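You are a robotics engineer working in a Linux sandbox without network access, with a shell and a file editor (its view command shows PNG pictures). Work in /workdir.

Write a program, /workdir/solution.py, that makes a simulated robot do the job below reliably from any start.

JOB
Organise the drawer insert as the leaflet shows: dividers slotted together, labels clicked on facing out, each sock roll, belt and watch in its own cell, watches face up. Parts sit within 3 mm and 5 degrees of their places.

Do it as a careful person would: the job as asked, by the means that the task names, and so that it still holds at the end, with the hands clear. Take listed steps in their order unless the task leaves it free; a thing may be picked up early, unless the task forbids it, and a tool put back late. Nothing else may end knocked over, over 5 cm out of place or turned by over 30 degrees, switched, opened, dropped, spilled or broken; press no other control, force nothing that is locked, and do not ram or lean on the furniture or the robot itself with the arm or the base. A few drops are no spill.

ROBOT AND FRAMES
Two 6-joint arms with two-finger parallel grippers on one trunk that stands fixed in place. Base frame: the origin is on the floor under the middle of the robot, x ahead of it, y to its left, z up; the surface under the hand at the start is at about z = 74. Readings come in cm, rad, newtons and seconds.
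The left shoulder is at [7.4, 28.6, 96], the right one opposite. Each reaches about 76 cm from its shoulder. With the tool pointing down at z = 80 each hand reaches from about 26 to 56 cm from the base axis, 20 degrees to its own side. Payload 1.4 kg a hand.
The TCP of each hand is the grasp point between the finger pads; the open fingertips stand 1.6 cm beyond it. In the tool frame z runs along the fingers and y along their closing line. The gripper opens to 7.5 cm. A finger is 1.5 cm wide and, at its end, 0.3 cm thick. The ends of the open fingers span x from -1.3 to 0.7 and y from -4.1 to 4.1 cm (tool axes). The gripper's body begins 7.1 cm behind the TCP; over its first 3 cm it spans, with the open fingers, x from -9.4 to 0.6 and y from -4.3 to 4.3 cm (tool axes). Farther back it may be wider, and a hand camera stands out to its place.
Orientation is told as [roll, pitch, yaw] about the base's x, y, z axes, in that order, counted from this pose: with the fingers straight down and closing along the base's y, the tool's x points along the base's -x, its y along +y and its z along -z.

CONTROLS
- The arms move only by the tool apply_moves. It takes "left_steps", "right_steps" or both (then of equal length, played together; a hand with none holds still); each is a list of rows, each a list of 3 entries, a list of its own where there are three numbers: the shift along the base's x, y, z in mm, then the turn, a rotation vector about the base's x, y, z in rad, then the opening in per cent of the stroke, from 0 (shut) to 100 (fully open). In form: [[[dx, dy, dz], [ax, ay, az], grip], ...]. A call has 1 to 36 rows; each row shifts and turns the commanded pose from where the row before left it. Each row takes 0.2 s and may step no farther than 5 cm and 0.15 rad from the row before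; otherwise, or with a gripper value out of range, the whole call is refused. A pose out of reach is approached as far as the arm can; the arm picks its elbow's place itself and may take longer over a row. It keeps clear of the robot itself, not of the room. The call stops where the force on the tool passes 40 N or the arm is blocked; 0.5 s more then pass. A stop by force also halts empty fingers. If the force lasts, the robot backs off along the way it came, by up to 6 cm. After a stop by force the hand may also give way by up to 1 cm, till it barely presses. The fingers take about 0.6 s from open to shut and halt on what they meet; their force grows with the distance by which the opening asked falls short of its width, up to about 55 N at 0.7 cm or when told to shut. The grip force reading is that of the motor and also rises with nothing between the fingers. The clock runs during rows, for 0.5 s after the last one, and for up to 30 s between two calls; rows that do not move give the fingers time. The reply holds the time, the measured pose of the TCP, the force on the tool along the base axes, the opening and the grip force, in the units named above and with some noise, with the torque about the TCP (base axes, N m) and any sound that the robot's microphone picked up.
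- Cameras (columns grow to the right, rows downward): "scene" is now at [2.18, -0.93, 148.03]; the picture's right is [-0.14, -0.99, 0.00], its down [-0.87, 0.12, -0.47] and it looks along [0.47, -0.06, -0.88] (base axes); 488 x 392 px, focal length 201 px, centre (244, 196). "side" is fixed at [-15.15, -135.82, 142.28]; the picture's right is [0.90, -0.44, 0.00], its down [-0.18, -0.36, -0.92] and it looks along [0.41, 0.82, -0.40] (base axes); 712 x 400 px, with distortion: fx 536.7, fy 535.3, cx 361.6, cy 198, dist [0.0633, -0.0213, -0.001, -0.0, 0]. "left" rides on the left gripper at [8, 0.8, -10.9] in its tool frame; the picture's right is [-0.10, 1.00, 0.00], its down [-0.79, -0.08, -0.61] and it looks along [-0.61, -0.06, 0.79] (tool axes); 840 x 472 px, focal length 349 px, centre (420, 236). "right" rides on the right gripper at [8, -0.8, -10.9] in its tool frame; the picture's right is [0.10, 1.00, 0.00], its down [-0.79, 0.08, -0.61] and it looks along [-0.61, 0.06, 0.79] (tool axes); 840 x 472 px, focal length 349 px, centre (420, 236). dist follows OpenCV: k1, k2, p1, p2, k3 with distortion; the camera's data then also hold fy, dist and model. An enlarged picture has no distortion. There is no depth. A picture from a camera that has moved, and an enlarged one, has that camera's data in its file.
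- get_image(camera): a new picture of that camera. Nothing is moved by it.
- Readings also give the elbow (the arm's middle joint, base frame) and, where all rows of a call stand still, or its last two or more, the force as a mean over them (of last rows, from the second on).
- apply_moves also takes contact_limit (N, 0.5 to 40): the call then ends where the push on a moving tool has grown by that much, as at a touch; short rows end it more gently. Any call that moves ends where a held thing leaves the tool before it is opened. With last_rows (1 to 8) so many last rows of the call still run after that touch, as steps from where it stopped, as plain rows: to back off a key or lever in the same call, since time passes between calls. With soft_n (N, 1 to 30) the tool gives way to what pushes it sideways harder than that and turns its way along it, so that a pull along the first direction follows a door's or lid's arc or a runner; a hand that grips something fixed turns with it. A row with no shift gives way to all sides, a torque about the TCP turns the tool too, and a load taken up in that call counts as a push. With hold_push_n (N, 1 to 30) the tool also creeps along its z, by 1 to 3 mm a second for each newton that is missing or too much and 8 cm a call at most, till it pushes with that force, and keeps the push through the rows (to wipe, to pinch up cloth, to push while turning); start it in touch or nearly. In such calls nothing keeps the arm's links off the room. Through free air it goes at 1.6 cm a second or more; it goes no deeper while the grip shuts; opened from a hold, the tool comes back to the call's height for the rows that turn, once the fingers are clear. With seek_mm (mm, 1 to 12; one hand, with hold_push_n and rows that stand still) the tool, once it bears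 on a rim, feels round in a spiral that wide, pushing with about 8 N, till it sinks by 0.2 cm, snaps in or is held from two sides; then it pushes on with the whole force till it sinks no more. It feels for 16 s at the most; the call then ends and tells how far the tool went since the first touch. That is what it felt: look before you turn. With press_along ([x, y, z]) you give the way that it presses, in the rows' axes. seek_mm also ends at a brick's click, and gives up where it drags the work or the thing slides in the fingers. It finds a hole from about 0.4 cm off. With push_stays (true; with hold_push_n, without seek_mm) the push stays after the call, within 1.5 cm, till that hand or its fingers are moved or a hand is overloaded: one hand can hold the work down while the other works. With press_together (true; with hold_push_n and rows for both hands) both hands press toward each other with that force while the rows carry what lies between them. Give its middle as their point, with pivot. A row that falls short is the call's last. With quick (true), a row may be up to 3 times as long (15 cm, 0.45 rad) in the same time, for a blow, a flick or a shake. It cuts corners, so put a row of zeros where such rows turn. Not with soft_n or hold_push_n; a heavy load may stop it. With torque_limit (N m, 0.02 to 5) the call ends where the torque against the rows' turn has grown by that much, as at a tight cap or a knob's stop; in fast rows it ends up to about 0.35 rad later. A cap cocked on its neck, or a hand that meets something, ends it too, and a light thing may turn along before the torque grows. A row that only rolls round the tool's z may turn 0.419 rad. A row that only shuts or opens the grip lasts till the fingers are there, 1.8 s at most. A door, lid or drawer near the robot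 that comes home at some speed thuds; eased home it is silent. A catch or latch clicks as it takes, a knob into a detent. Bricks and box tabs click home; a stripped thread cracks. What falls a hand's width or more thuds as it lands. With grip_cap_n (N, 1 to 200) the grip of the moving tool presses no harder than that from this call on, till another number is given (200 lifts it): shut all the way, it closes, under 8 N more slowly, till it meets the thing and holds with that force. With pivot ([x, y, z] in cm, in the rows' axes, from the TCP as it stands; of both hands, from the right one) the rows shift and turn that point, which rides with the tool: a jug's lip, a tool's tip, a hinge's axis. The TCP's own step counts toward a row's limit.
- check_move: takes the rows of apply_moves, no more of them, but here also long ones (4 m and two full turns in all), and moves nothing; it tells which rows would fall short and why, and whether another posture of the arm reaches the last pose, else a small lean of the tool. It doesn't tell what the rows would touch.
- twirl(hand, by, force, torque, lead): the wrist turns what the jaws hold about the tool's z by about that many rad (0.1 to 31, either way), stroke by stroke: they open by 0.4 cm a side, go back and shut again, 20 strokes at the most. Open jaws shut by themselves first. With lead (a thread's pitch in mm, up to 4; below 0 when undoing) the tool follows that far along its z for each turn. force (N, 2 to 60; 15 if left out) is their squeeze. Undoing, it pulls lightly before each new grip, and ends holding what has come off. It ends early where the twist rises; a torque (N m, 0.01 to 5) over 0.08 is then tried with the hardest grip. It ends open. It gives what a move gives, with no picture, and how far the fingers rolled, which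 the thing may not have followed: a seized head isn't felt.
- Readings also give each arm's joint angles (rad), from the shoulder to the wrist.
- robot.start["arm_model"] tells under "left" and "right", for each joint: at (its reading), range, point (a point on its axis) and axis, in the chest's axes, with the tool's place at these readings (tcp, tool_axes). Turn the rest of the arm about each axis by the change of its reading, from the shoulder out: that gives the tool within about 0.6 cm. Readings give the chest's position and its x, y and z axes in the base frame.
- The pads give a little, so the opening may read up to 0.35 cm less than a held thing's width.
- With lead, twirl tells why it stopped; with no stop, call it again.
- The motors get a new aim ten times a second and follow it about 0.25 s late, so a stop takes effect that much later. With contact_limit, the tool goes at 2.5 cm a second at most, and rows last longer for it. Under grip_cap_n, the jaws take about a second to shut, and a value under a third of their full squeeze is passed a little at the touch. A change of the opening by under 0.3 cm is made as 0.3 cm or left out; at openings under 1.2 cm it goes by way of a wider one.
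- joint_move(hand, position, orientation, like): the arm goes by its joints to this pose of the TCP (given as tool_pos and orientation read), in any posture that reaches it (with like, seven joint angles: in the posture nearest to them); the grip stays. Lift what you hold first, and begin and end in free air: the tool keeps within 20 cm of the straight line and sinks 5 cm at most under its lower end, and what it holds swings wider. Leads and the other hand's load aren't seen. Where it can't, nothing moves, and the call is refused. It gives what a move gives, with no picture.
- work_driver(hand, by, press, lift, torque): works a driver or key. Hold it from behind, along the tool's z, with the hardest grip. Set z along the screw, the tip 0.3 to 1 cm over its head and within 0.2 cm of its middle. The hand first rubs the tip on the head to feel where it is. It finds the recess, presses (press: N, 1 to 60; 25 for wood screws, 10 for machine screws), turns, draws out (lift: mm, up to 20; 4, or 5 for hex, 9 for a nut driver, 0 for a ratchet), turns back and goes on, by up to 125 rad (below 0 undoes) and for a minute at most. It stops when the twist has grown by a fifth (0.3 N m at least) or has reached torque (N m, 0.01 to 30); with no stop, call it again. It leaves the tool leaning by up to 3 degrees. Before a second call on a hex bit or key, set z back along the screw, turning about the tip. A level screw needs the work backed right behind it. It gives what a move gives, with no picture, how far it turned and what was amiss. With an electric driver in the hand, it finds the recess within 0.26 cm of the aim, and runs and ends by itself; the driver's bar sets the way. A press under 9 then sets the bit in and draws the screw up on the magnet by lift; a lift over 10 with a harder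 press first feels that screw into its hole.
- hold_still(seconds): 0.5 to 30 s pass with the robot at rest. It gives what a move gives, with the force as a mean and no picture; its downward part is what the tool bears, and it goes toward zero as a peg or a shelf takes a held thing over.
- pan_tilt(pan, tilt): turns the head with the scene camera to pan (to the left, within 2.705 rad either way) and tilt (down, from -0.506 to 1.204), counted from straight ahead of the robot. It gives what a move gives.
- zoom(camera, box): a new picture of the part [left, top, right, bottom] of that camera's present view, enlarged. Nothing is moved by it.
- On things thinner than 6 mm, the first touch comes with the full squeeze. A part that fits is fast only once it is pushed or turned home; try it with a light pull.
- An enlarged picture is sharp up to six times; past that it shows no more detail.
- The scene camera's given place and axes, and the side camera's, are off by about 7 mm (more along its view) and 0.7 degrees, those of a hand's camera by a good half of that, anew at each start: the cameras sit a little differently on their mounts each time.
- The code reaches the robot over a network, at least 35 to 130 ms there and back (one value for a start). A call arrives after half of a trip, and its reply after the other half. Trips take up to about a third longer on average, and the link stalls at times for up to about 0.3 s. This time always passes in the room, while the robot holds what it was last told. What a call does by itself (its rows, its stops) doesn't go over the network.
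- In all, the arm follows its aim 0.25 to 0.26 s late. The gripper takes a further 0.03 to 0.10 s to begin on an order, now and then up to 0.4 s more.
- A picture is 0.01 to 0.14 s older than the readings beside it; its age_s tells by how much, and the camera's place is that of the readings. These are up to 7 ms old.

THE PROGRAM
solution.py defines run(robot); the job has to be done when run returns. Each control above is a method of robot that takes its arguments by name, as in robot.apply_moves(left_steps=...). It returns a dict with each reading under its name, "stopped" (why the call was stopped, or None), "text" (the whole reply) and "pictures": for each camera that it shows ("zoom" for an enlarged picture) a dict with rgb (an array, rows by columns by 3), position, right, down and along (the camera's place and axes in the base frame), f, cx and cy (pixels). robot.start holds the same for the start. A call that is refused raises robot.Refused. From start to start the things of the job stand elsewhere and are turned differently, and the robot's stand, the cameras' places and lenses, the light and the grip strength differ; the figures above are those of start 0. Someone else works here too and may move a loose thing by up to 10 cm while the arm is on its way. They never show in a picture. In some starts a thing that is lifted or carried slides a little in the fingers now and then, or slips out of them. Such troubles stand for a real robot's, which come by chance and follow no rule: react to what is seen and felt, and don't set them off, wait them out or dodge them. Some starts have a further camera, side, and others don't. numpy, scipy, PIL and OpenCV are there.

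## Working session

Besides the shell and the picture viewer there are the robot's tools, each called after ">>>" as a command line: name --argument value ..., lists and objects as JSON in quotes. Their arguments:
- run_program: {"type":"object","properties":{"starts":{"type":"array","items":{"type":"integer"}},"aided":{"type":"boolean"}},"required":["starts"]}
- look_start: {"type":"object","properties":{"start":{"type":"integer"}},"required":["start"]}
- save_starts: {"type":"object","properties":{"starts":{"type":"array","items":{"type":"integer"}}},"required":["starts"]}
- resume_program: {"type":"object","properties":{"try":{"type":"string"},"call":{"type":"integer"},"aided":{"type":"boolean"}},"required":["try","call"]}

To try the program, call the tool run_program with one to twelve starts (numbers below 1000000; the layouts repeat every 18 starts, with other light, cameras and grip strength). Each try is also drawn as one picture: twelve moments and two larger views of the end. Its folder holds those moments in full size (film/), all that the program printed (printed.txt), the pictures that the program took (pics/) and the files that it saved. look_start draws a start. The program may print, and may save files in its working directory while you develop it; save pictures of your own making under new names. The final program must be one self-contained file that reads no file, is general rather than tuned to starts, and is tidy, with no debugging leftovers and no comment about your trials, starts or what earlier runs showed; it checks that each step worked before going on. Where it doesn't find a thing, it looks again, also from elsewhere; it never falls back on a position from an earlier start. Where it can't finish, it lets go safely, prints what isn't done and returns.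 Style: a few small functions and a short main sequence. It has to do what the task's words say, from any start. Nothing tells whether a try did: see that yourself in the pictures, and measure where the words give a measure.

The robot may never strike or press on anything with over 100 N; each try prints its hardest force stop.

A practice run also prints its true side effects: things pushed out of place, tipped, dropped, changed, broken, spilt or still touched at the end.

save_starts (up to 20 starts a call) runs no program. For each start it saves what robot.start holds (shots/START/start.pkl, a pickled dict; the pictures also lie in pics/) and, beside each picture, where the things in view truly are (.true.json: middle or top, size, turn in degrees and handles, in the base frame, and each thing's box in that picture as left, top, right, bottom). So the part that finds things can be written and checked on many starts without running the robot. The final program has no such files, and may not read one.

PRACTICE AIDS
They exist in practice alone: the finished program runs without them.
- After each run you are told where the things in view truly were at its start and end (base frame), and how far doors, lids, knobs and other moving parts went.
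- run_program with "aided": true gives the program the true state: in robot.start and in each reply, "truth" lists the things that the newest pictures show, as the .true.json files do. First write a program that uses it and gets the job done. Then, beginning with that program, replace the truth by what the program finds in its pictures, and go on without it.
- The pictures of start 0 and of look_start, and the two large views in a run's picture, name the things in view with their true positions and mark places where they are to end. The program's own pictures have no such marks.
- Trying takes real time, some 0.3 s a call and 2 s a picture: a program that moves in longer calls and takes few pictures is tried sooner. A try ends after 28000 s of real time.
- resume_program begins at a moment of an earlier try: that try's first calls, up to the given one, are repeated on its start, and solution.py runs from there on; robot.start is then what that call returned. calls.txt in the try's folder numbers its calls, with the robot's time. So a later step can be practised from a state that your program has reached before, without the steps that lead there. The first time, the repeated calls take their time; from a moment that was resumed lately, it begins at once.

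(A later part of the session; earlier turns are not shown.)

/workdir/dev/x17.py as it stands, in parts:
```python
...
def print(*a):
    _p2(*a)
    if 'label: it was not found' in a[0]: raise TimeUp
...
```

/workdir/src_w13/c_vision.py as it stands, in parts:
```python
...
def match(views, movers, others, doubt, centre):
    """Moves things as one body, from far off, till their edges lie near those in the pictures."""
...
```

```bash
cd /workdir && grep -h -B1 "^DRAG.*label" runs/0[34]*/log.txt | grep -v "^--" | cut -c1-190 | head -60; grep -l "^DRAG.*label" runs/0[34]*/log.txt
```

```text
  located yellow label 0.92 0.51 (array([15.85, 41.07,  0.92]), array([-0.01, -0.01,  1.  ]), array([-0.9 ,  0.45, -0.  ]))
DRAG yellow label 457 [-1.83 -5.4 ] ('left', '[yaw 15 lean 40]')
  located pink label 0.91 0.66 (array([10.25, 39.32,  0.92]), array([ 0.01, -0.  ,  1.  ]), array([ 1.  ,  0.01, -0.01]))
DRAG pink label 276 [-3.43 -0.68] ('left', '[yaw 75 lean 20]')
  located yellow label 0.78 0.51 (array([19.58, 34.56,  0.74]), array([0.32, 0.  , 0.95]), array([ 0.48, -0.87, -0.16]))
DRAG yellow label 455 [-4.64 -1.58] ('left', '[yaw -0 lean 20]')
  located pink label 0.79 0.94 (array([30.46, 46.52, -0.42]), array([ 0.98, -0.2 ,  0.06]), array([ 0.06, -0.  , -1.  ]))
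DRAG pink label 293 [-5.89  0.39] ('left', '[yaw 121 lean -45]')
  located pink label 0.55 0.23 (array([28.06, 46.77, -0.37]), array([-0.86,  0.06,  0.5 ]), array([-0.5 ,  0.02, -0.87]))
DRAG pink label 313 [-5.29  0.35] ('left', '[yaw 58 lean 50]')
  located yellow label 0.88 0.73 (array([15.85, 41.08,  0.91]), array([-0.01, -0.01,  1.  ]), array([-0.89,  0.45, -0.01]))
DRAG yellow label 443 [-1.83 -5.4 ] ('left', '[yaw 4 lean 40]')
  located pink label 0.96 0.75 (array([10.24, 39.32,  0.87]), array([ 0., -0.,  1.]), array([ 1.  ,  0.02, -0.  ]))
DRAG pink label 275 [-3.43 -0.68] ('left', '[yaw 81 lean 12]')
  located yellow label 0.73 0.3 (array([ -5.94, -12.27,   1.31]), array([-0.96, -0.29, -0.01]), array([ 0.01, -0.  , -1.  ]))
DRAG yellow label 462 [-2.94  1.  ] ('left', '[yaw -125 lean 22]')
  located yellow label 0.81 0.81 (array([ -8.37, -11.44,   1.29]), array([-0.95, -0.3 , -0.01]), array([ 0.01,  0.  , -1.  ]))
DRAG yellow label 491 [-0.88  0.18] ('left', '[yaw 22 lean 0]')
  located yellow label 0.81 0.51 (array([ -9.07, -11.38,   1.35]), array([-0.95, -0.32,  0.  ]), array([-0., -0., -1.]))
DRAG yellow label 518 [0.28 0.1 ] ('left', '[yaw 36 lean 0]')
  located yellow label 0.76 0.36 (array([ -9.15, -11.42,   1.31]), array([-0.95, -0.32,  0.01]), array([-0.01,  0.  , -1.  ]))
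DRAG yellow label 544 [0.27 0.13] ('left', '[yaw 36 lean 0]')
  located yellow label 0.79 0.48 (array([19.6 , 34.55,  0.75]), array([ 0.31, -0.  ,  0.95]), array([ 0.48, -0.87, -0.16]))
DRAG yellow label 450 [-4.64 -1.58] ('left', '[yaw -2 lean 22]')
  located yellow label 0.73 0.79 (array([19.53, 34.39,  0.77]), array([ 0.33, -0.01,  0.94]), array([ 0.52, -0.83, -0.19]))
DRAG yellow label 472 [-4.61 -0.92] ('left', '[yaw 12 lean 22]')
  located yellow label 0.55 0.32 (array([19.  , 35.5 ,  0.93]), array([-0.27, -0.  , -0.96]), array([-0.61,  0.78,  0.17]))
DRAG yellow label 492 [-4.81 -0.96] ('left', '[yaw 12 lean 22]')
  located pink label 0.91 0.61 (array([10.24, 39.32,  0.9 ]), array([ 0.01, -0.  ,  1.  ]), array([ 1.  ,  0.02, -0.01]))
DRAG pink label 247 [-3.43 -0.68] ('left', '[yaw 81 lean 12]')
  located yellow label 0.92 0.58 (array([15.85, 41.08,  0.93]), array([-0.01, -0.01,  1.  ]), array([-0.89,  0.45, -0.  ]))
DRAG yellow label 455 [-1.83 -5.4 ] ('left', '[yaw 4 lean 40]')
  located pink label 0.92 0.6 (array([10.24, 39.33,  0.9 ]), array([ 0.01, -0.01,  1.  ]), array([ 1.  ,  0.02, -0.01]))
DRAG pink label 279 [-3.43 -0.68] ('left', '[yaw 81 lean 12]')
  located yellow label 0.89 0.75 (array([22.75, 49.54,  0.1 ]), array([-0.  , -0.01,  1.  ]), array([-0.65,  0.76,  0.  ]))
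DRAG yellow label 480 [-5.79  1.15] ('left', '[yaw 16 lean 45]')
  located yellow label 0.82 0.02 (array([22.57, 49.51,  0.31]), array([0.  , 0.03, 1.  ]), array([-0.64,  0.77, -0.02]))
DRAG yellow label 519 [-5.79  1.15] ('left', '[yaw 16 lean 45]')
  located yellow label 0.78 0.61 (array([22.84, 49.33,  0.18]), array([0.02, 0.03, 1.  ]), array([-0.66,  0.75, -0.01]))
DRAG yellow label 570 [-5.79  1.15] ('left', '[yaw 16 lean 45]')
  located yellow label 0.86 0.06 (array([22.81, 49.19,  0.29]), array([0.  , 0.02, 1.  ]), array([-0.67,  0.75, -0.01]))
DRAG yellow label 612 [-5.79  1.15] ('left', '[yaw 16 lean 45]')
runs/033_start105/log.txt
runs/033_start109/log.txt
runs/033_start98/log.txt
runs/036_start107/log.txt
runs/037_start123/log.txt
runs/038_start127/log.txt
runs/038_start129/log.txt
runs/041_start134/log.txt
runs/042_start145/log.txt
runs/043_start105/log.txt
runs/043_start145/log.txt
runs/046_start160/log.txt
```

```bash
cd /workdir && python - <<'E'
import glob,re
n=0
for f in sorted(glob.glob('runs/0[34]*/log.txt')):
    seen=set(); out=[]
    for l in open(f):
        m=re.match(r'MOVE (\w+) label \d+ (\w+) ([\d.]+) from \[([^\]]*)\] (\[[^\]]*\])',l)
        if m and m[1] not in seen:
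            seen.add(m[1]); p=[float(x) for x in m[4].split()]
            if p[2]<2.2: out.append((m[1],m[3],[round(x,1) for x in p],m[5]))
    n+=bool(seen)
    if out: print(f[5:-8],out)
print(n)
E
```

```text
031_start84 [('pink', '1.6', [5.0, 39.1, 0.9], '[yaw 0 lean 15]'), ('green', '4.4', [-12.0, 40.4, 0.9], '[yaw 94 lean -15]'), ('yellow', '4.4', [16.4, 40.9, 1.0], '[yaw -6 lean 38]')]
031_start85 [('pink', '4.4', [7.6, 40.2, 0.9], '[yaw -48 lean 37]'), ('green', '1.6', [-11.3, 40.7, 0.9], '[yaw -61 lean -1]')]
031_start86 [('pink', '4.4', [9.2, 42.6, 0.9], '[yaw -14 lean 37]'), ('green', '4.4', [-9.6, 39.2, 0.9], '[yaw -12 lean 42]')]
031_start88 [('pink', '1.6', [9.0, 43.6, 0.9], '[yaw 124 lean -7]'), ('green', '4.4', [-3.8, 41.7, 0.9], '[yaw 47 lean -0]'), ('yellow', '1.6', [15.1, 45.6, 0.6], '[yaw 65 lean 27]')]
031_start89 [('pink', '4.4', [21.4, 43.9, -0.2], '[yaw -14 lean 46]'), ('green', '4.4', [-12.8, 30.4, 0.9], '[yaw 42 lean -23]'), ('yellow', '4.4', [2.1, 45.0, 0.7], '[yaw 47 lean 30]')]
031_start90 [('pink', '4.4', [18.9, 37.2, 0.9], '[yaw -104 lean -29]'), ('green', '4.4', [-1.9, 42.6, 0.9], '[yaw 32 lean 37]'), ('yellow', '4.4', [6.5, 39.9, 0.9], '[yaw 59 lean -1]')]
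031_start91 [('green', '4.4', [-14.9, 31.7, 0.9], '[yaw 69 lean 37]'), ('yellow', '4.4', [16.2, 38.9, 0.9], '[yaw 25 lean 38]')]
031_start92 [('pink', '4.4', [8.0, 44.6, 0.7], '[yaw 46 lean 30]'), ('green', '4.4', [-14.0, 40.6, 0.9], '[yaw 37 lean -8]')]
031_start93 [('pink', '1.6', [9.9, 44.7, 0.7], '[yaw 25 lean 20]'), ('green', '4.4', [-15.3, 40.2, 0.8], '[yaw 38 lean -21]')]
031_start94 [('pink', '4.4', [11.1, 44.7, 0.8], '[yaw 108 lean 31]'), ('green', '4.4', [-14.1, 30.4, 0.8], '[yaw -57 lean -31]'), ('yellow', '4.4', [17.1, 42.7, 0.9], '[yaw -9 lean 22]')]
031_start95 [('pink', '4.4', [14.2, 40.4, 0.9], '[yaw -8 lean 30]'), ('green', '4.4', [-17.5, 41.3, -0.2], '[yaw -22 lean 61]'), ('yellow', '1.6', [7.9, 42.1, 0.9], '[yaw 129 lean -15]')]
033_start100 [('pink', '1.6', [9.1, 41.0, 0.9], '[yaw 82 lean 1]'), ('green', '4.4', [-15.8, 39.6, 0.7], '[yaw -36 lean -22]')]
033_start101 [('pink', '1.6', [8.4, 41.9, 0.9], '[yaw 17 lean 15]'), ('green', '1.6', [-11.5, 41.5, 0.9], '[yaw -53 lean -3]'), ('yellow', '4.4', [2.7, 46.4, 0.1], '[yaw -88 lean -15]')]
033_start102 [('pink', '1.6', [5.0, 39.1, 0.9], '[yaw 0 lean 15]'), ('green', '4.4', [-12.0, 40.4, 0.9], '[yaw 94 lean -15]'), ('yellow', '4.4', [16.4, 40.8, 0.9], '[yaw -6 lean 39]')]
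033_start103 [('pink', '4.4', [7.6, 40.2, 0.9], '[yaw -48 lean 38]'), ('green', '1.6', [-11.3, 40.7, 0.9], '[yaw -61 lean -0]')]
033_start105 [('pink', '4.4', [8.7, 45.3, 0.7], '[yaw 35 lean 32]'), ('green', '4.4', [-15.5, 42.8, 0.8], '[yaw 87 lean -40]'), ('yellow', '4.4', [14.3, 36.4, 0.9], '[yaw -25 lean 38]')]
033_start107 [('green', '4.4', [-12.8, 30.4, 0.9], '[yaw 42 lean -23]'), ('yellow', '4.4', [2.1, 45.0, 0.7], '[yaw 47 lean 30]')]
033_start109 [('pink', '1.6', [10.0, 39.3, 0.9], '[yaw -89 lean -8]'), ('green', '4.4', [-14.9, 31.7, 0.9], '[yaw 69 lean 38]'), ('yellow', '4.4', [16.2, 38.9, 0.9], '[yaw 25 lean 39]')]
033_start111 [('pink', '1.6', [9.9, 44.8, 0.8], '[yaw 25 lean 16]'), ('green', '4.4', [-15.3, 40.3, 0.8], '[yaw 39 lean -22]')]
033_start96 [('pink', '1.6', [20.1, 43.6, 0.7], '[yaw -5 lean 31]'), ('green', '4.4', [-4.3, 42.0, 0.8], '[yaw 18 lean -20]'), ('yellow', '4.4', [7.6, 40.0, 0.9], '[yaw -44 lean 37]')]
033_start97 [('pink', '4.4', [18.0, 45.4, 0.6], '[yaw 43 lean 29]'), ('green', '1.6', [-11.2, 43.7, 0.9], '[yaw 71 lean 0]'), ('yellow', '1.6', [20.4, 39.0, 0.6], '[yaw 4 lean 32]')]
033_start98 [('pink', '1.6', [9.2, 41.2, 0.9], '[yaw -22 lean 15]'), ('green', '1.6', [-5.5, 42.5, 0.9], '[yaw 53 lean -15]'), ('yellow', '4.4', [18.5, 34.4, 0.9], '[yaw 120 lean -22]')]
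033_start99 [('pink', '4.4', [16.6, 39.6, 0.9], '[yaw -33 lean 37]'), ('green', '1.6', [-2.6, 43.3, 0.9], '[yaw -59 lean -2]')]
036_start107 [('pink', '4.4', [24.2, 46.8, 0.1], '[yaw -2 lean 40]')]
037_start112 [('pink', '4.4', [11.1, 44.7, 0.7], '[yaw -72 lean -24]'), ('green', '4.4', [-14.1, 30.4, 0.9], '[yaw -57 lean -30]'), ('yellow', '4.4', [17.1, 42.7, 0.9], '[yaw -9 lean 22]')]
037_start113 [('pink', '4.4', [14.2, 40.4, 0.9], '[yaw -8 lean 30]'), ('green', '4.4', [-17.5, 41.3, -0.3], '[yaw -22 lean 61]'), ('yellow', '1.6', [7.9, 42.1, 0.9], '[yaw 128 lean -15]')]
037_start114 [('pink', '1.6', [20.1, 43.6, 0.7], '[yaw -5 lean 31]'), ('green', '4.4', [-4.3, 42.0, 0.9], '[yaw 19 lean -20]'), ('yellow', '4.4', [7.6, 40.0, 0.9], '[yaw -44 lean 38]')]
037_start115 [('pink', '4.4', [18.0, 45.4, 0.7], '[yaw 43 lean 30]'), ('green', '1.6', [-11.2, 43.7, 0.9], '[yaw 71 lean 1]'), ('yellow', '1.6', [20.4, 39.0, 0.6], '[yaw 5 lean 32]')]
037_start116 [('pink', '1.6', [9.2, 41.2, 0.9], '[yaw -22 lean 15]'), ('green', '1.6', [-5.5, 42.5, 0.9], '[yaw 53 lean -15]'), ('yellow', '1.6', [19.6, 34.6, 0.7], '[yaw 29 lean 30]')]
037_start117 [('pink', '4.4', [16.6, 39.6, 0.9], '[yaw -33 lean 38]'), ('green', '1.6', [-2.6, 43.3, 0.9], '[yaw -59 lean -1]')]
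037_start118 [('pink', '1.6', [9.1, 41.0, 0.9], '[yaw 82 lean 0]'), ('green', '4.4', [-15.9, 39.5, 0.7], '[yaw -36 lean -21]')]
037_start119 [('pink', '1.6', [8.4, 41.9, 0.9], '[yaw 16 lean 16]'), ('green', '1.6', [-11.6, 41.5, 0.9], '[yaw -53 lean 3]'), ('yellow', '4.4', [2.6, 46.4, 0.1], '[yaw -88 lean -15]')]
037_start120 [('pink', '1.6', [5.0, 39.1, 0.9], '[yaw 0 lean 15]'), ('green', '4.4', [-12.0, 40.4, 0.9], '[yaw 94 lean -16]'), ('yellow', '4.4', [16.4, 40.8, 0.9], '[yaw -6 lean 39]')]
037_start121 [('pink', '4.4', [7.6, 40.2, 0.9], '[yaw -48 lean 38]'), ('green', '1.6', [-11.3, 40.7, 0.9], '[yaw 119 lean -8]')]
037_start122 [('pink', '4.4', [9.2, 42.6, 0.8], '[yaw -14 lean 37]'), ('green', '4.4', [-9.7, 39.2, 0.9], '[yaw -12 lean 45]')]
037_start123 [('pink', '4.4', [8.7, 45.3, 0.7], '[yaw 35 lean 32]'), ('green', '4.4', [-15.5, 42.8, 0.8], '[yaw 86 lean -39]'), ('yellow', '4.4', [14.2, 36.4, 0.9], '[yaw -25 lean 38]')]
038_start124 [('pink', '1.6', [9.0, 43.6, 0.9], '[yaw 124 lean -7]'), ('green', '4.4', [-3.8, 41.7, 0.9], '[yaw 47 lean -0]'), ('yellow', '1.6', [15.2, 45.6, 0.6], '[yaw 65 lean 27]')]
038_start125 [('pink', '4.4', [21.6, 43.9, -0.2], '[yaw -13 lean 38]'), ('green', '4.4', [-12.8, 30.4, 0.9], '[yaw 42 lean -22]'), ('yellow', '4.4', [2.1, 45.0, 0.7], '[yaw 47 lean 23]')]
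038_start126 [('pink', '4.4', [18.9, 37.2, 0.9], '[yaw -104 lean -30]'), ('green', '4.4', [-1.9, 42.6, 0.9], '[yaw 32 lean 37]'), ('yellow', '4.4', [6.5, 39.8, 0.9], '[yaw 59 lean -1]')]
038_start127 [('pink', '1.6', [7.5, 38.8, 0.9], '[yaw -89 lean -0]'), ('green', '4.4', [-14.9, 31.7, 0.9], '[yaw 69 lean 38]'), ('yellow', '4.4', [16.2, 38.9, 0.9], '[yaw 25 lean 38]')]
038_start128 [('pink', '4.4', [8.0, 44.6, 0.8], '[yaw 46 lean 30]'), ('green', '4.4', [-14.0, 40.6, 1.0], '[yaw 37 lean -1]')]
038_start129 [('pink', '1.6', [9.9, 44.7, 0.8], '[yaw 25 lean 20]'), ('green', '4.4', [-15.3, 40.3, 0.8], '[yaw 39 lean -28]')]
038_start130 [('pink', '1.6', [11.1, 44.7, 0.7], '[yaw 19 lean 18]'), ('green', '4.4', [-14.1, 30.4, 0.9], '[yaw -57 lean -31]'), ('yellow', '4.4', [17.1, 42.7, 0.9], '[yaw -9 lean 22]')]
038_start131 [('pink', '4.4', [14.2, 40.4, 0.9], '[yaw -8 lean 30]'), ('green', '4.4', [-17.5, 41.3, -0.2], '[yaw -22 lean 61]'), ('yellow', '1.6', [7.2, 34.1, 0.9], '[yaw -52 lean 8]')]
041_start133 [('pink', '4.4', [18.0, 45.4, 0.6], '[yaw 43 lean 29]'), ('green', '1.6', [-11.2, 43.7, 0.9], '[yaw 71 lean -1]'), ('yellow', '1.6', [20.4, 39.0, 0.6], '[yaw 5 lean 32]')]
041_start134 [('pink', '1.6', [9.2, 41.2, 0.9], '[yaw -22 lean 15]'), ('green', '1.6', [-5.5, 42.5, 0.9], '[yaw 53 lean -15]'), ('yellow', '4.4', [19.1, 35.3, 0.9], '[yaw -47 lean 51]')]
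041_start135 [('pink', '4.4', [16.6, 39.6, 0.9], '[yaw -33 lean 38]'), ('green', '1.6', [-2.5, 43.3, 0.9], '[yaw -59 lean 3]')]
041_start137 [('pink', '1.6', [8.4, 41.9, 0.9], '[yaw 17 lean 15]'), ('green', '1.6', [-9.4, 32.8, 0.9], '[yaw -53 lean 7]'), ('yellow', '4.4', [2.7, 46.3, 0.1], '[yaw -88 lean -22]')]
042_start144 [('pink', '4.4', [18.9, 37.2, 0.9], '[yaw -104 lean -30]'), ('green', '4.4', [-1.9, 42.6, 0.9], '[yaw 32 lean 38]'), ('yellow', '4.4', [6.5, 39.8, 0.9], '[yaw 59 lean -0]')]
042_start145 [('pink', '1.6', [7.4, 38.7, 0.9], '[yaw -89 lean -0]'), ('green', '4.4', [-14.9, 31.7, 0.9], '[yaw 69 lean 37]'), ('yellow', '4.4', [16.2, 38.9, 0.9], '[yaw 25 lean 38]')]
042_start146 [('pink', '4.4', [9.1, 49.8, 0.1], '[yaw 38 lean 38]'), ('green', '4.4', [-14.0, 40.6, 1.0], '[yaw 36 lean -1]')]
042_start147 [('pink', '1.6', [9.9, 44.8, 0.7], '[yaw 24 lean 21]'), ('green', '4.4', [-15.3, 40.2, 0.9], '[yaw 39 lean -34]')]
042_start148 [('pink', '1.6', [19.0, 50.7, 0.1], '[yaw 25 lean 31]'), ('green', '4.4', [-14.1, 30.4, 0.9], '[yaw -57 lean -31]'), ('yellow', '4.4', [17.1, 42.7, 0.9], '[yaw -9 lean 22]')]
042_start149 [('pink', '1.6', [12.6, 33.6, 0.9], '[yaw 79 lean 30]'), ('green', '4.4', [-17.5, 41.3, -0.2], '[yaw -22 lean 61]'), ('yellow', '1.6', [7.9, 42.1, 0.9], '[yaw 128 lean -7]')]
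042_start150 [('pink', '1.6', [20.1, 43.6, 0.7], '[yaw -5 lean 31]'), ('green', '4.4', [-4.3, 42.0, 0.9], '[yaw 18 lean -22]'), ('yellow', '4.4', [7.6, 40.0, 0.9], '[yaw -44 lean 38]')]
042_start151 [('pink', '4.4', [18.0, 45.4, 0.7], '[yaw 43 lean 30]'), ('green', '1.6', [-11.2, 43.7, 0.9], '[yaw 71 lean -1]'), ('yellow', '1.6', [20.4, 39.0, 0.6], '[yaw 5 lean 32]')]
042_start152 [('pink', '1.6', [9.2, 41.2, 0.9], '[yaw -22 lean 15]'), ('green', '1.6', [-5.5, 42.5, 0.9], '[yaw 52 lean -15]'), ('yellow', '1.6', [19.6, 34.6, 0.8], '[yaw 29 lean 31]')]
042_start153 [('pink', '4.4', [16.6, 39.6, 0.9], '[yaw -33 lean 37]'), ('green', '1.6', [-2.6, 43.3, 0.9], '[yaw -59 lean -2]')]
042_start154 [('pink', '1.6', [9.1, 41.0, 0.9], '[yaw 82 lean 0]'), ('green', '4.4', [-15.9, 39.6, 0.7], '[yaw -36 lean -21]')]
042_start155 [('pink', '1.6', [8.3, 41.9, 0.9], '[yaw 16 lean 16]'), ('green', '1.6', [-11.6, 41.5, 0.9], '[yaw -53 lean -0]'), ('yellow', '4.4', [2.7, 46.4, 0.1], '[yaw -88 lean -16]')]
043_start102 [('pink', '1.6', [5.0, 39.1, 0.9], '[yaw 0 lean 15]'), ('green', '4.4', [-12.0, 40.4, 0.9], '[yaw 94 lean -15]'), ('yellow', '4.4', [16.4, 40.8, 0.9], '[yaw -5 lean 39]')]
043_start105 [('pink', '4.4', [8.7, 45.3, 0.7], '[yaw 35 lean 32]'), ('green', '4.4', [-15.5, 42.8, 0.8], '[yaw 86 lean -40]'), ('yellow', '4.4', [14.2, 36.4, 0.9], '[yaw -25 lean 38]')]
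043_start145 [('pink', '1.6', [7.4, 38.7, 0.9], '[yaw -90 lean -0]'), ('green', '4.4', [-14.9, 31.7, 0.9], '[yaw 69 lean 36]'), ('yellow', '4.4', [16.2, 38.9, 0.9], '[yaw 25 lean 38]')]
043_start148 [('pink', '4.4', [11.1, 44.7, 0.7], '[yaw -72 lean -31]'), ('green', '4.4', [-14.1, 30.4, 0.9], '[yaw -57 lean -31]'), ('yellow', '4.4', [18.4, 42.8, 0.9], '[yaw -6 lean 31]')]
045_start160 [('pink', '1.6', [9.0, 43.6, 0.9], '[yaw 124 lean -7]'), ('green', '4.4', [-3.8, 41.7, 0.9], '[yaw 47 lean -0]'), ('yellow', '1.6', [15.1, 45.6, 0.6], '[yaw 65 lean 27]')]
65
```

```bash
cd /workdir && cp -r src src_w14 && cat src/j_items.py && grep -n "def hand_pose" -A6 src/*.py
```

```text
# ---------------------------------------------------------------- socks, belts and watches

ITEM_AREA = [(-8, -26), (-8, -44), (5, -44), (15, -44), (15, -24), (5, -26)]


class Item(Part):
    squeeze, hover, headroom, watched = 20, 6.7, 9.0, False
    placings = 3                        # how often it may yet be set into its cell, if it lies there
    ROUND, ACROSS, ENDS = np.arange(0, 360, 15), (90, 270), (0, 180)
    # for each kind: the yaws of a hold, its width, and its heights with their costs
    HOLDS = {'sock': [(ACROSS, 4.9, {2.7: 0, 3.3: 0.4}), (ENDS, 5.6, {2.9: 0.1, 3.6: 0.4, 4.1: 0.8})],
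             'belt': [(ROUND, 5.7, {2.1: 0, 2.6: 0.4})],
             'watch': [(ACROSS, 4.45, {2.2: 0, 2.8: 0.4}), (ENDS, 5.25, {2.3: 0.2, 2.9: 0.6}),
                       (ROUND, 3.6, {4.6: LAST_RESORT})]}
    SIDES = [ry(a * DEG) for a in (0, 180, 90, -90)] + [rx(a * DEG) for a in (90, -90)]

    def __init__(self, name, shape, place):
        super().__init__(name, shape, place)
        self.kind, self.centre = name.split()[1], Thing(shape).middle()
        self.vain = []                  # where it has been looked for in vain
        self.alike = self.SIDES[:{'sock': 4, 'belt': 2, 'watch': 1}[self.kind]]

    def tilt(self):
        return np.arccos(self.T[2, 2].clip(-1, 1)) / DEG

    def slack(self, T):
        return 0.6 if T[2, 2] > 0.99 and abs(T[2, 3] - FLOOR_Z) < 0.3 else 1.2

    def vantage(self, arm, hand):
        pose = raised(hand, 3.5) @ shift(z=-4)
        return pose if arm.room(pose) > 0.06 else raised(hand, 6)

    def turns(self):
        """The yaws in which it looks the same."""
        return np.array(self.ROUND if self.kind == 'belt' else self.ENDS) * DEG

    def grasps(self):
        """From above when it stands; from all round when it has tipped over."""
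        if self.tilt() < 22:
            return [grasp_at((0, 0, height), hand_pose(0, yaw * DEG, lean * DEG)[:3, :3], 0.7, width, cost)
                    for yaws, width, heights in self.HOLDS[self.kind]
                    for height, cost in heights.items() for yaw in yaws
                    for lean in (-25, -12, 0, 10, 20, 28, 35, 41, 46)]
        square = [(rz(a * DEG) @ ry(b * DEG), 0) for a in (0, 90, 180, 270) for b in range(0, 360, 10)]
        skew = [(self.T[:3, :3].T @ hand_pose(0, yaw * DEG, lean * DEG)[:3, :3], 1.2)
                for yaw in self.ROUND for lean in (0, 20, 30, 40)]
        widths = [np.ptp(self.shape.corners @ R[:, 1]) + 0.15 for R, _ in square + skew]
        return [grasp_at(self.centre, R, depth, width, cost * width / 5 + 0.3 * (0.5 - depth))
                for (R, cost), width in zip(square + skew, widths) if width < 6.4 for depth in (0.5, -0.3, -0.9)]

    def spots(self, bench, place, turns, drops):
        """The ways to set it upright at a place, unless another item lies there."""
        others = [item for item in bench.items if item.known and item is not self]
        if any(norm(item.middle() - place[:3, 3]) < 5.5 for item in others):
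            return []
        return [Spot(shift(z=drop) @ place @ frame(rz(yaw)), place @ frame(rz(yaw)), set_down, drop)
                for yaw in turns for drop in drops]

    def free_places(self, bench):
        """Some places on the mat with room around them."""
        spots = np.insert(mesh(np.arange(-10, 13, 2), np.arange(-38, -21, 2)), 2, 2, axis=1)
        room = np.min([t.distance(spots, 5) for t in bench.things(self, bench.rack)], 0)
        spots = spots[room >= min(4.2, room.max()), :2]
        return [shift(*min(spots, key=lambda p: norm(p - best))) for best in ((-10, -24), (-4, -24), (2, -32))]

    def refuges(self, bench, tilts=()):
        """The ways to lay it on the mat as it is, or with these tilts; the more upright the better."""
        spots = []
        for place, R, yaw in itertools.product(self.free_places(bench)[1:] + [shift(2, 28)],
                                               [self.T[:3, :3], *tilts], np.arange(8) * 45 * DEG):
            T = place @ frame(rz(yaw) @ R) @ shift(*-self.centre)
            T = shift(z=0.25 - apply(T, self.shape.corners)[:, 2].min()) @ T
            if R[2, 2] > self.T[2, 2] or norm(apply(T, self.centre) - self.middle()) > 5:
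                spots.append(Spot(T, T, set_down, 4 * (1 - R[2, 2]) + (place[1, 3] > 0)))
        return spots

    def goals(self, bench):
        """Its cell; but when it has tipped over, it is first set upright on the mat."""
        if self.tilt() < 22:
            drops = () if self.in_cell() and self.placings <= 0 else (0.15, 0.6, 1.1)
            return self.spots(bench, self.place, self.turns(), drops)
        tilts = [turn(a * DEG) for turn in (rx, ry) for a in (28, -28, 90, -90, 118, -118)]
        return self.refuges(bench, [R for R in tilts if R[2, 2] > self.T[2, 2] + 0.3] + [np.eye(3)])

    def stops(self, bench):
        """It can wait in an empty cell near the middle, or on a free part of the mat."""
        cells = [bench.insert.T @ shift(x, y, FLOOR_Z) for x in (-8, 0) for y in (-3.75, 3.75)]
        places = [T for T in cells + self.free_places(bench) if norm(gap(T, self.place)) > 1 and self.tilt() < 22]
        return [spot for T in places for spot in self.spots(bench, T, np.arange(4) * 90 * DEG, (0.15,))]

    def refit(self, bench, views, reaches):
        """Its best fit to views, from where it is thought to be."""
        best = max((polish(views, self.shape, self.T, bench.scenery(self), reach) for reach in reaches),
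                   key=lambda f: f.merit)
        log('   item', self.name, np.array(best[:2]), 'at', best.T[:3, 3], gap(self.T, best.T)[:3], (gap(self.T, best.T)[3:] / DEG).round())
        spin = gap(self.T, best.T)[3:] @ best.T[:3, 2] * (self.kind == 'belt')
        return best._replace(T=best.T @ frame(rz(-spin)))

    def still_there(self, bench, views):
        best = self.refit(bench, views, (0, 0.3))
        return best.share > 0.3 and norm(gap(self.T, best.T)[:3]) < 0.5

    def adopt(self, T):
        """Takes on the most upright pose that looks like this one; a nearly flat one is made flat."""
        middle, R = apply(T, self.centre), max((T[:3, :3] @ R for R in self.alike), key=lambda R: R[2, 2])
        level = min((TABLE_Z, 0, FLOOR_Z), key=lambda z: abs(middle[2] - self.centre[2] - z))
        if self.kind == 'belt':
            R = R @ rz(np.arctan2(-R[2, 0], R[2, 1]))
        self.T = frame(R, middle) @ shift(*-self.centre)
        if self.tilt() < 7 and abs(self.T[2, 3] - level) < 0.3:
            self.T = frame(rz(np.arctan2(R[1, 0], R[0, 0])), (*middle[:2], level))

    def examine(self, bench):
        """Looks at it from several sides for how it lies; tells whether it is there."""
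        sides = [self.SIDES[k] for k in ((0, 1, 2, 4) if self.kind == 'watch' else (0, 4))]
        for _ in range(3):
            point = self.middle()
            views = bench.inspect(point, 3, 10)
            if not views:
                break
            best = self.refit(bench, views, (0, 0.4))
            best = best._replace(merit=best.merit + 0.05)
            if best.share < 0.62:
                best = max(best, fit_item(views, self.shape, sides, point, bench.scenery()), key=lambda f: f.merit)
            for v in views: keep(None, 'examine ' + self.name, v, [Thing(self.shape, best.T, self.name), self] + [t for t in bench.parts if t.known])
            log('  examined', bench.robot.n, self.name, np.array(best[:2]), apply(best.T, self.centre), 'up %.2f' % best.T[2, 2])
            if best.merit > 0.25:
                self.adopt(best.T)
            if norm((self.middle() - point)[:2]) < 2.5:
                return best.merit > 0.42 and best.share > 0.3
        return False

    def leads(self, bench):
        """Poses where it may be: where it was, then where something like it shows on the table."""
        if self.T is not None:
            yield self.T
        self.T = None
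        views = survey(bench, ITEM_AREA + [(6, -9), (-7, -9), (-7, 8), (6, 8), (2, 26)])
        taken = np.array([item.middle()[:2] for item in bench.items if item.T is not None] + self.vain)
        xy = mesh(np.arange(-17, 30, 1.25), np.arange(-59, 38, 1.25))
        xy, cells = xy[(xy[:, 0] < 23) | (xy[:, 1] < -6)], np.array([item.place[:2, 3] for item in bench.items])
        xy, cells = [places[norm(places[:, None] - taken).min(1) > 2.3] for places in (xy, cells)]
        spots = likely_spots(views, [self.name], xy, 4) + list(cells)
        for T in item_leads(views, self.name, spots, bench.scenery())[:2]:
            yield T
            self.vain.append(T[:2, 3])

    def locate(self, bench):
        if bench.unseen:
            find_all_items(bench)
        last = self.T
        for self.T in self.leads(bench):
            if self.known or self.examine(bench):
                break
        else:
            self.T = last
            raise Trouble('it was not found')
        off, turned = self.misfit()
        self.done = off < (0.2 if self.drags > 2 else 0.28) and turned < 4.5
        log('  judged', self.name, round(off, 2), round(turned, 1), self.done)

    def confirm(self, bench, arm):
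        view = bench.balance(bench.look(arm), self)
        best = self.refit(bench, [view], (0, 0.7, 0.7)); keep(None, 'confirm', view, [Thing(self.shape, best.T, self.name)])
        if best.share < 0.3 or norm(gap(self.T, best.T)[:3]) > 0.8 or norm(gap(self.T, best.T)[3:]) > 15 * DEG:
            raise Trouble('it is not where it was')
        self.T = best.T

    def find_hold(self, views, others, hand):
        """It may have slid some way; that it has turned too is only believed where nothing else fits."""
        axes, pads, fits = hand[:3, :3], apply(hand, (0, 0, 0.8)), []

        def attempt(sink, turn, reach):
            trial = Thing(self.shape, nudge(self.T, np.r_[0, 0, -sink, turn * DEG * axes[:, 1]], pads))
            free, centre = 6 if turn else 0.5, trial.middle()
            if reach:
                match(views, [trial], others, spread([reach, 0.02, reach], [0.1, free, 0.1], axes), centre)
            share = fit(views, [trial], others, spread([0.2, 0.04, 0.2], [0.1, free / 2, 0.1], axes), centre)[0]
            doubt = norm(trial.middle() - self.middle()) * (0.05 if share > 0.42 else 0.2) + 0.15 * bool(turn)
            return Fit(share - doubt, share, trial.T)

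        for guesses in ([(0, 0, 0)], [(0, 0, 0.3), (0, 0, 0.6), (1, 0, 0.3)],
                        [(0, turn, 0.5) for turn in (15, -15, 35, -35, 55, -55)]):
            fits += [attempt(*guess) for guess in guesses]
            best = max(fits, key=lambda f: f.merit)
            if best.share > (0.6 if len(fits) == 1 else 0.5):
                break
        log('  measure', self.name, *[(round(float(f.share), 2), gap(self.T, f.T)[:3], (gap(self.T, f.T)[3:] / DEG).round(1)) for f in ([best] if best is fits[0] else [fits[0], best])])
        self.T = best.T
        for v in views: keep(None, 'measure', v, [self])

    def misfit(self):
        """How far (cm, degrees) it is from its place."""
        x = min((gap(self.T, self.place @ frame(rz(yaw))) for yaw in self.turns()), key=lambda x: abs(x[5]))
        return norm(x[:3]), self.tilt() if self.kind == 'belt' else norm(x[3:]) / DEG

    def in_cell(self):
        return self.misfit()[0] < 1.9 and self.tilt() < 10

    def nearly_placed(self):
        return self.in_cell() and self.misfit()[1] < 4.5

    def review(self, bench, arm):
        self.known, self.placings = False, self.placings - int(self.in_cell())


def survey(bench, points=()):
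    """Views from the head, which show whether the items are still in their places, and of these points."""
    views = [bench.balance(view, *bench.items) for view in bench.from_above((2, -35, 2), (0, 0, 2))]
    bench.follow_insert()
    for item in bench.items:
        item.known = item.done or item.known and item.still_there(bench, views)
    views = [bench.balance(view) for view in views]
    views += [view for point in points for view in bench.inspect((*point, 3), 1, 14)]
    for v in views: keep(None, 'items', v, [t for t in bench.parts if t.known])
    return views


def find_all_items(bench):
    """Tells the waiting items apart; one that lies askew is left to be examined in its turn."""
    views, xy = survey(bench, ITEM_AREA), mesh(np.arange(-17, 23, 1.25), np.arange(-55, -10, 1.25))
    poses = find_items(views, list(ITEMS), xy[(xy[:, 1] < -18) | (xy[:, 0] > 15)])
    for item in bench.items:
        item.T, item.known = poses[item.name], poses[item.name] is not None
    bench.unseen = []
    for item, best in [(item, item.refit(bench, views, (0, 0.3))) for item in bench.items if item.known]:
        flat = len(set(ground(apply(item.T, 0.7 * item.shape.corners)))) == 1
        item.T, item.known = best.T, flat and best.share > 0.35


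def make_items():
    return [Item(name, shape, shift(*cell, FLOOR_Z)) for name, (shape, cell) in ITEMS.items()]
src/d_arm.py:13:def hand_pose(p, yaw=0.0, pitch=0.0, roll=0.0):
src/d_arm.py-14-    """A pose of the hand; it points down at first, and a pitch leans it the way it faces."""
src/d_arm.py-15-    return frame(rz(yaw) @ ry(-pitch) @ rx(roll) @ DOWN, p)
src/d_arm.py-16-
src/d_arm.py-17-
src/d_arm.py-18-def chain(q):
src/d_arm.py-19-    """The pose of the hand from the arm's foot, and a point on and the axis of each joint."""
```

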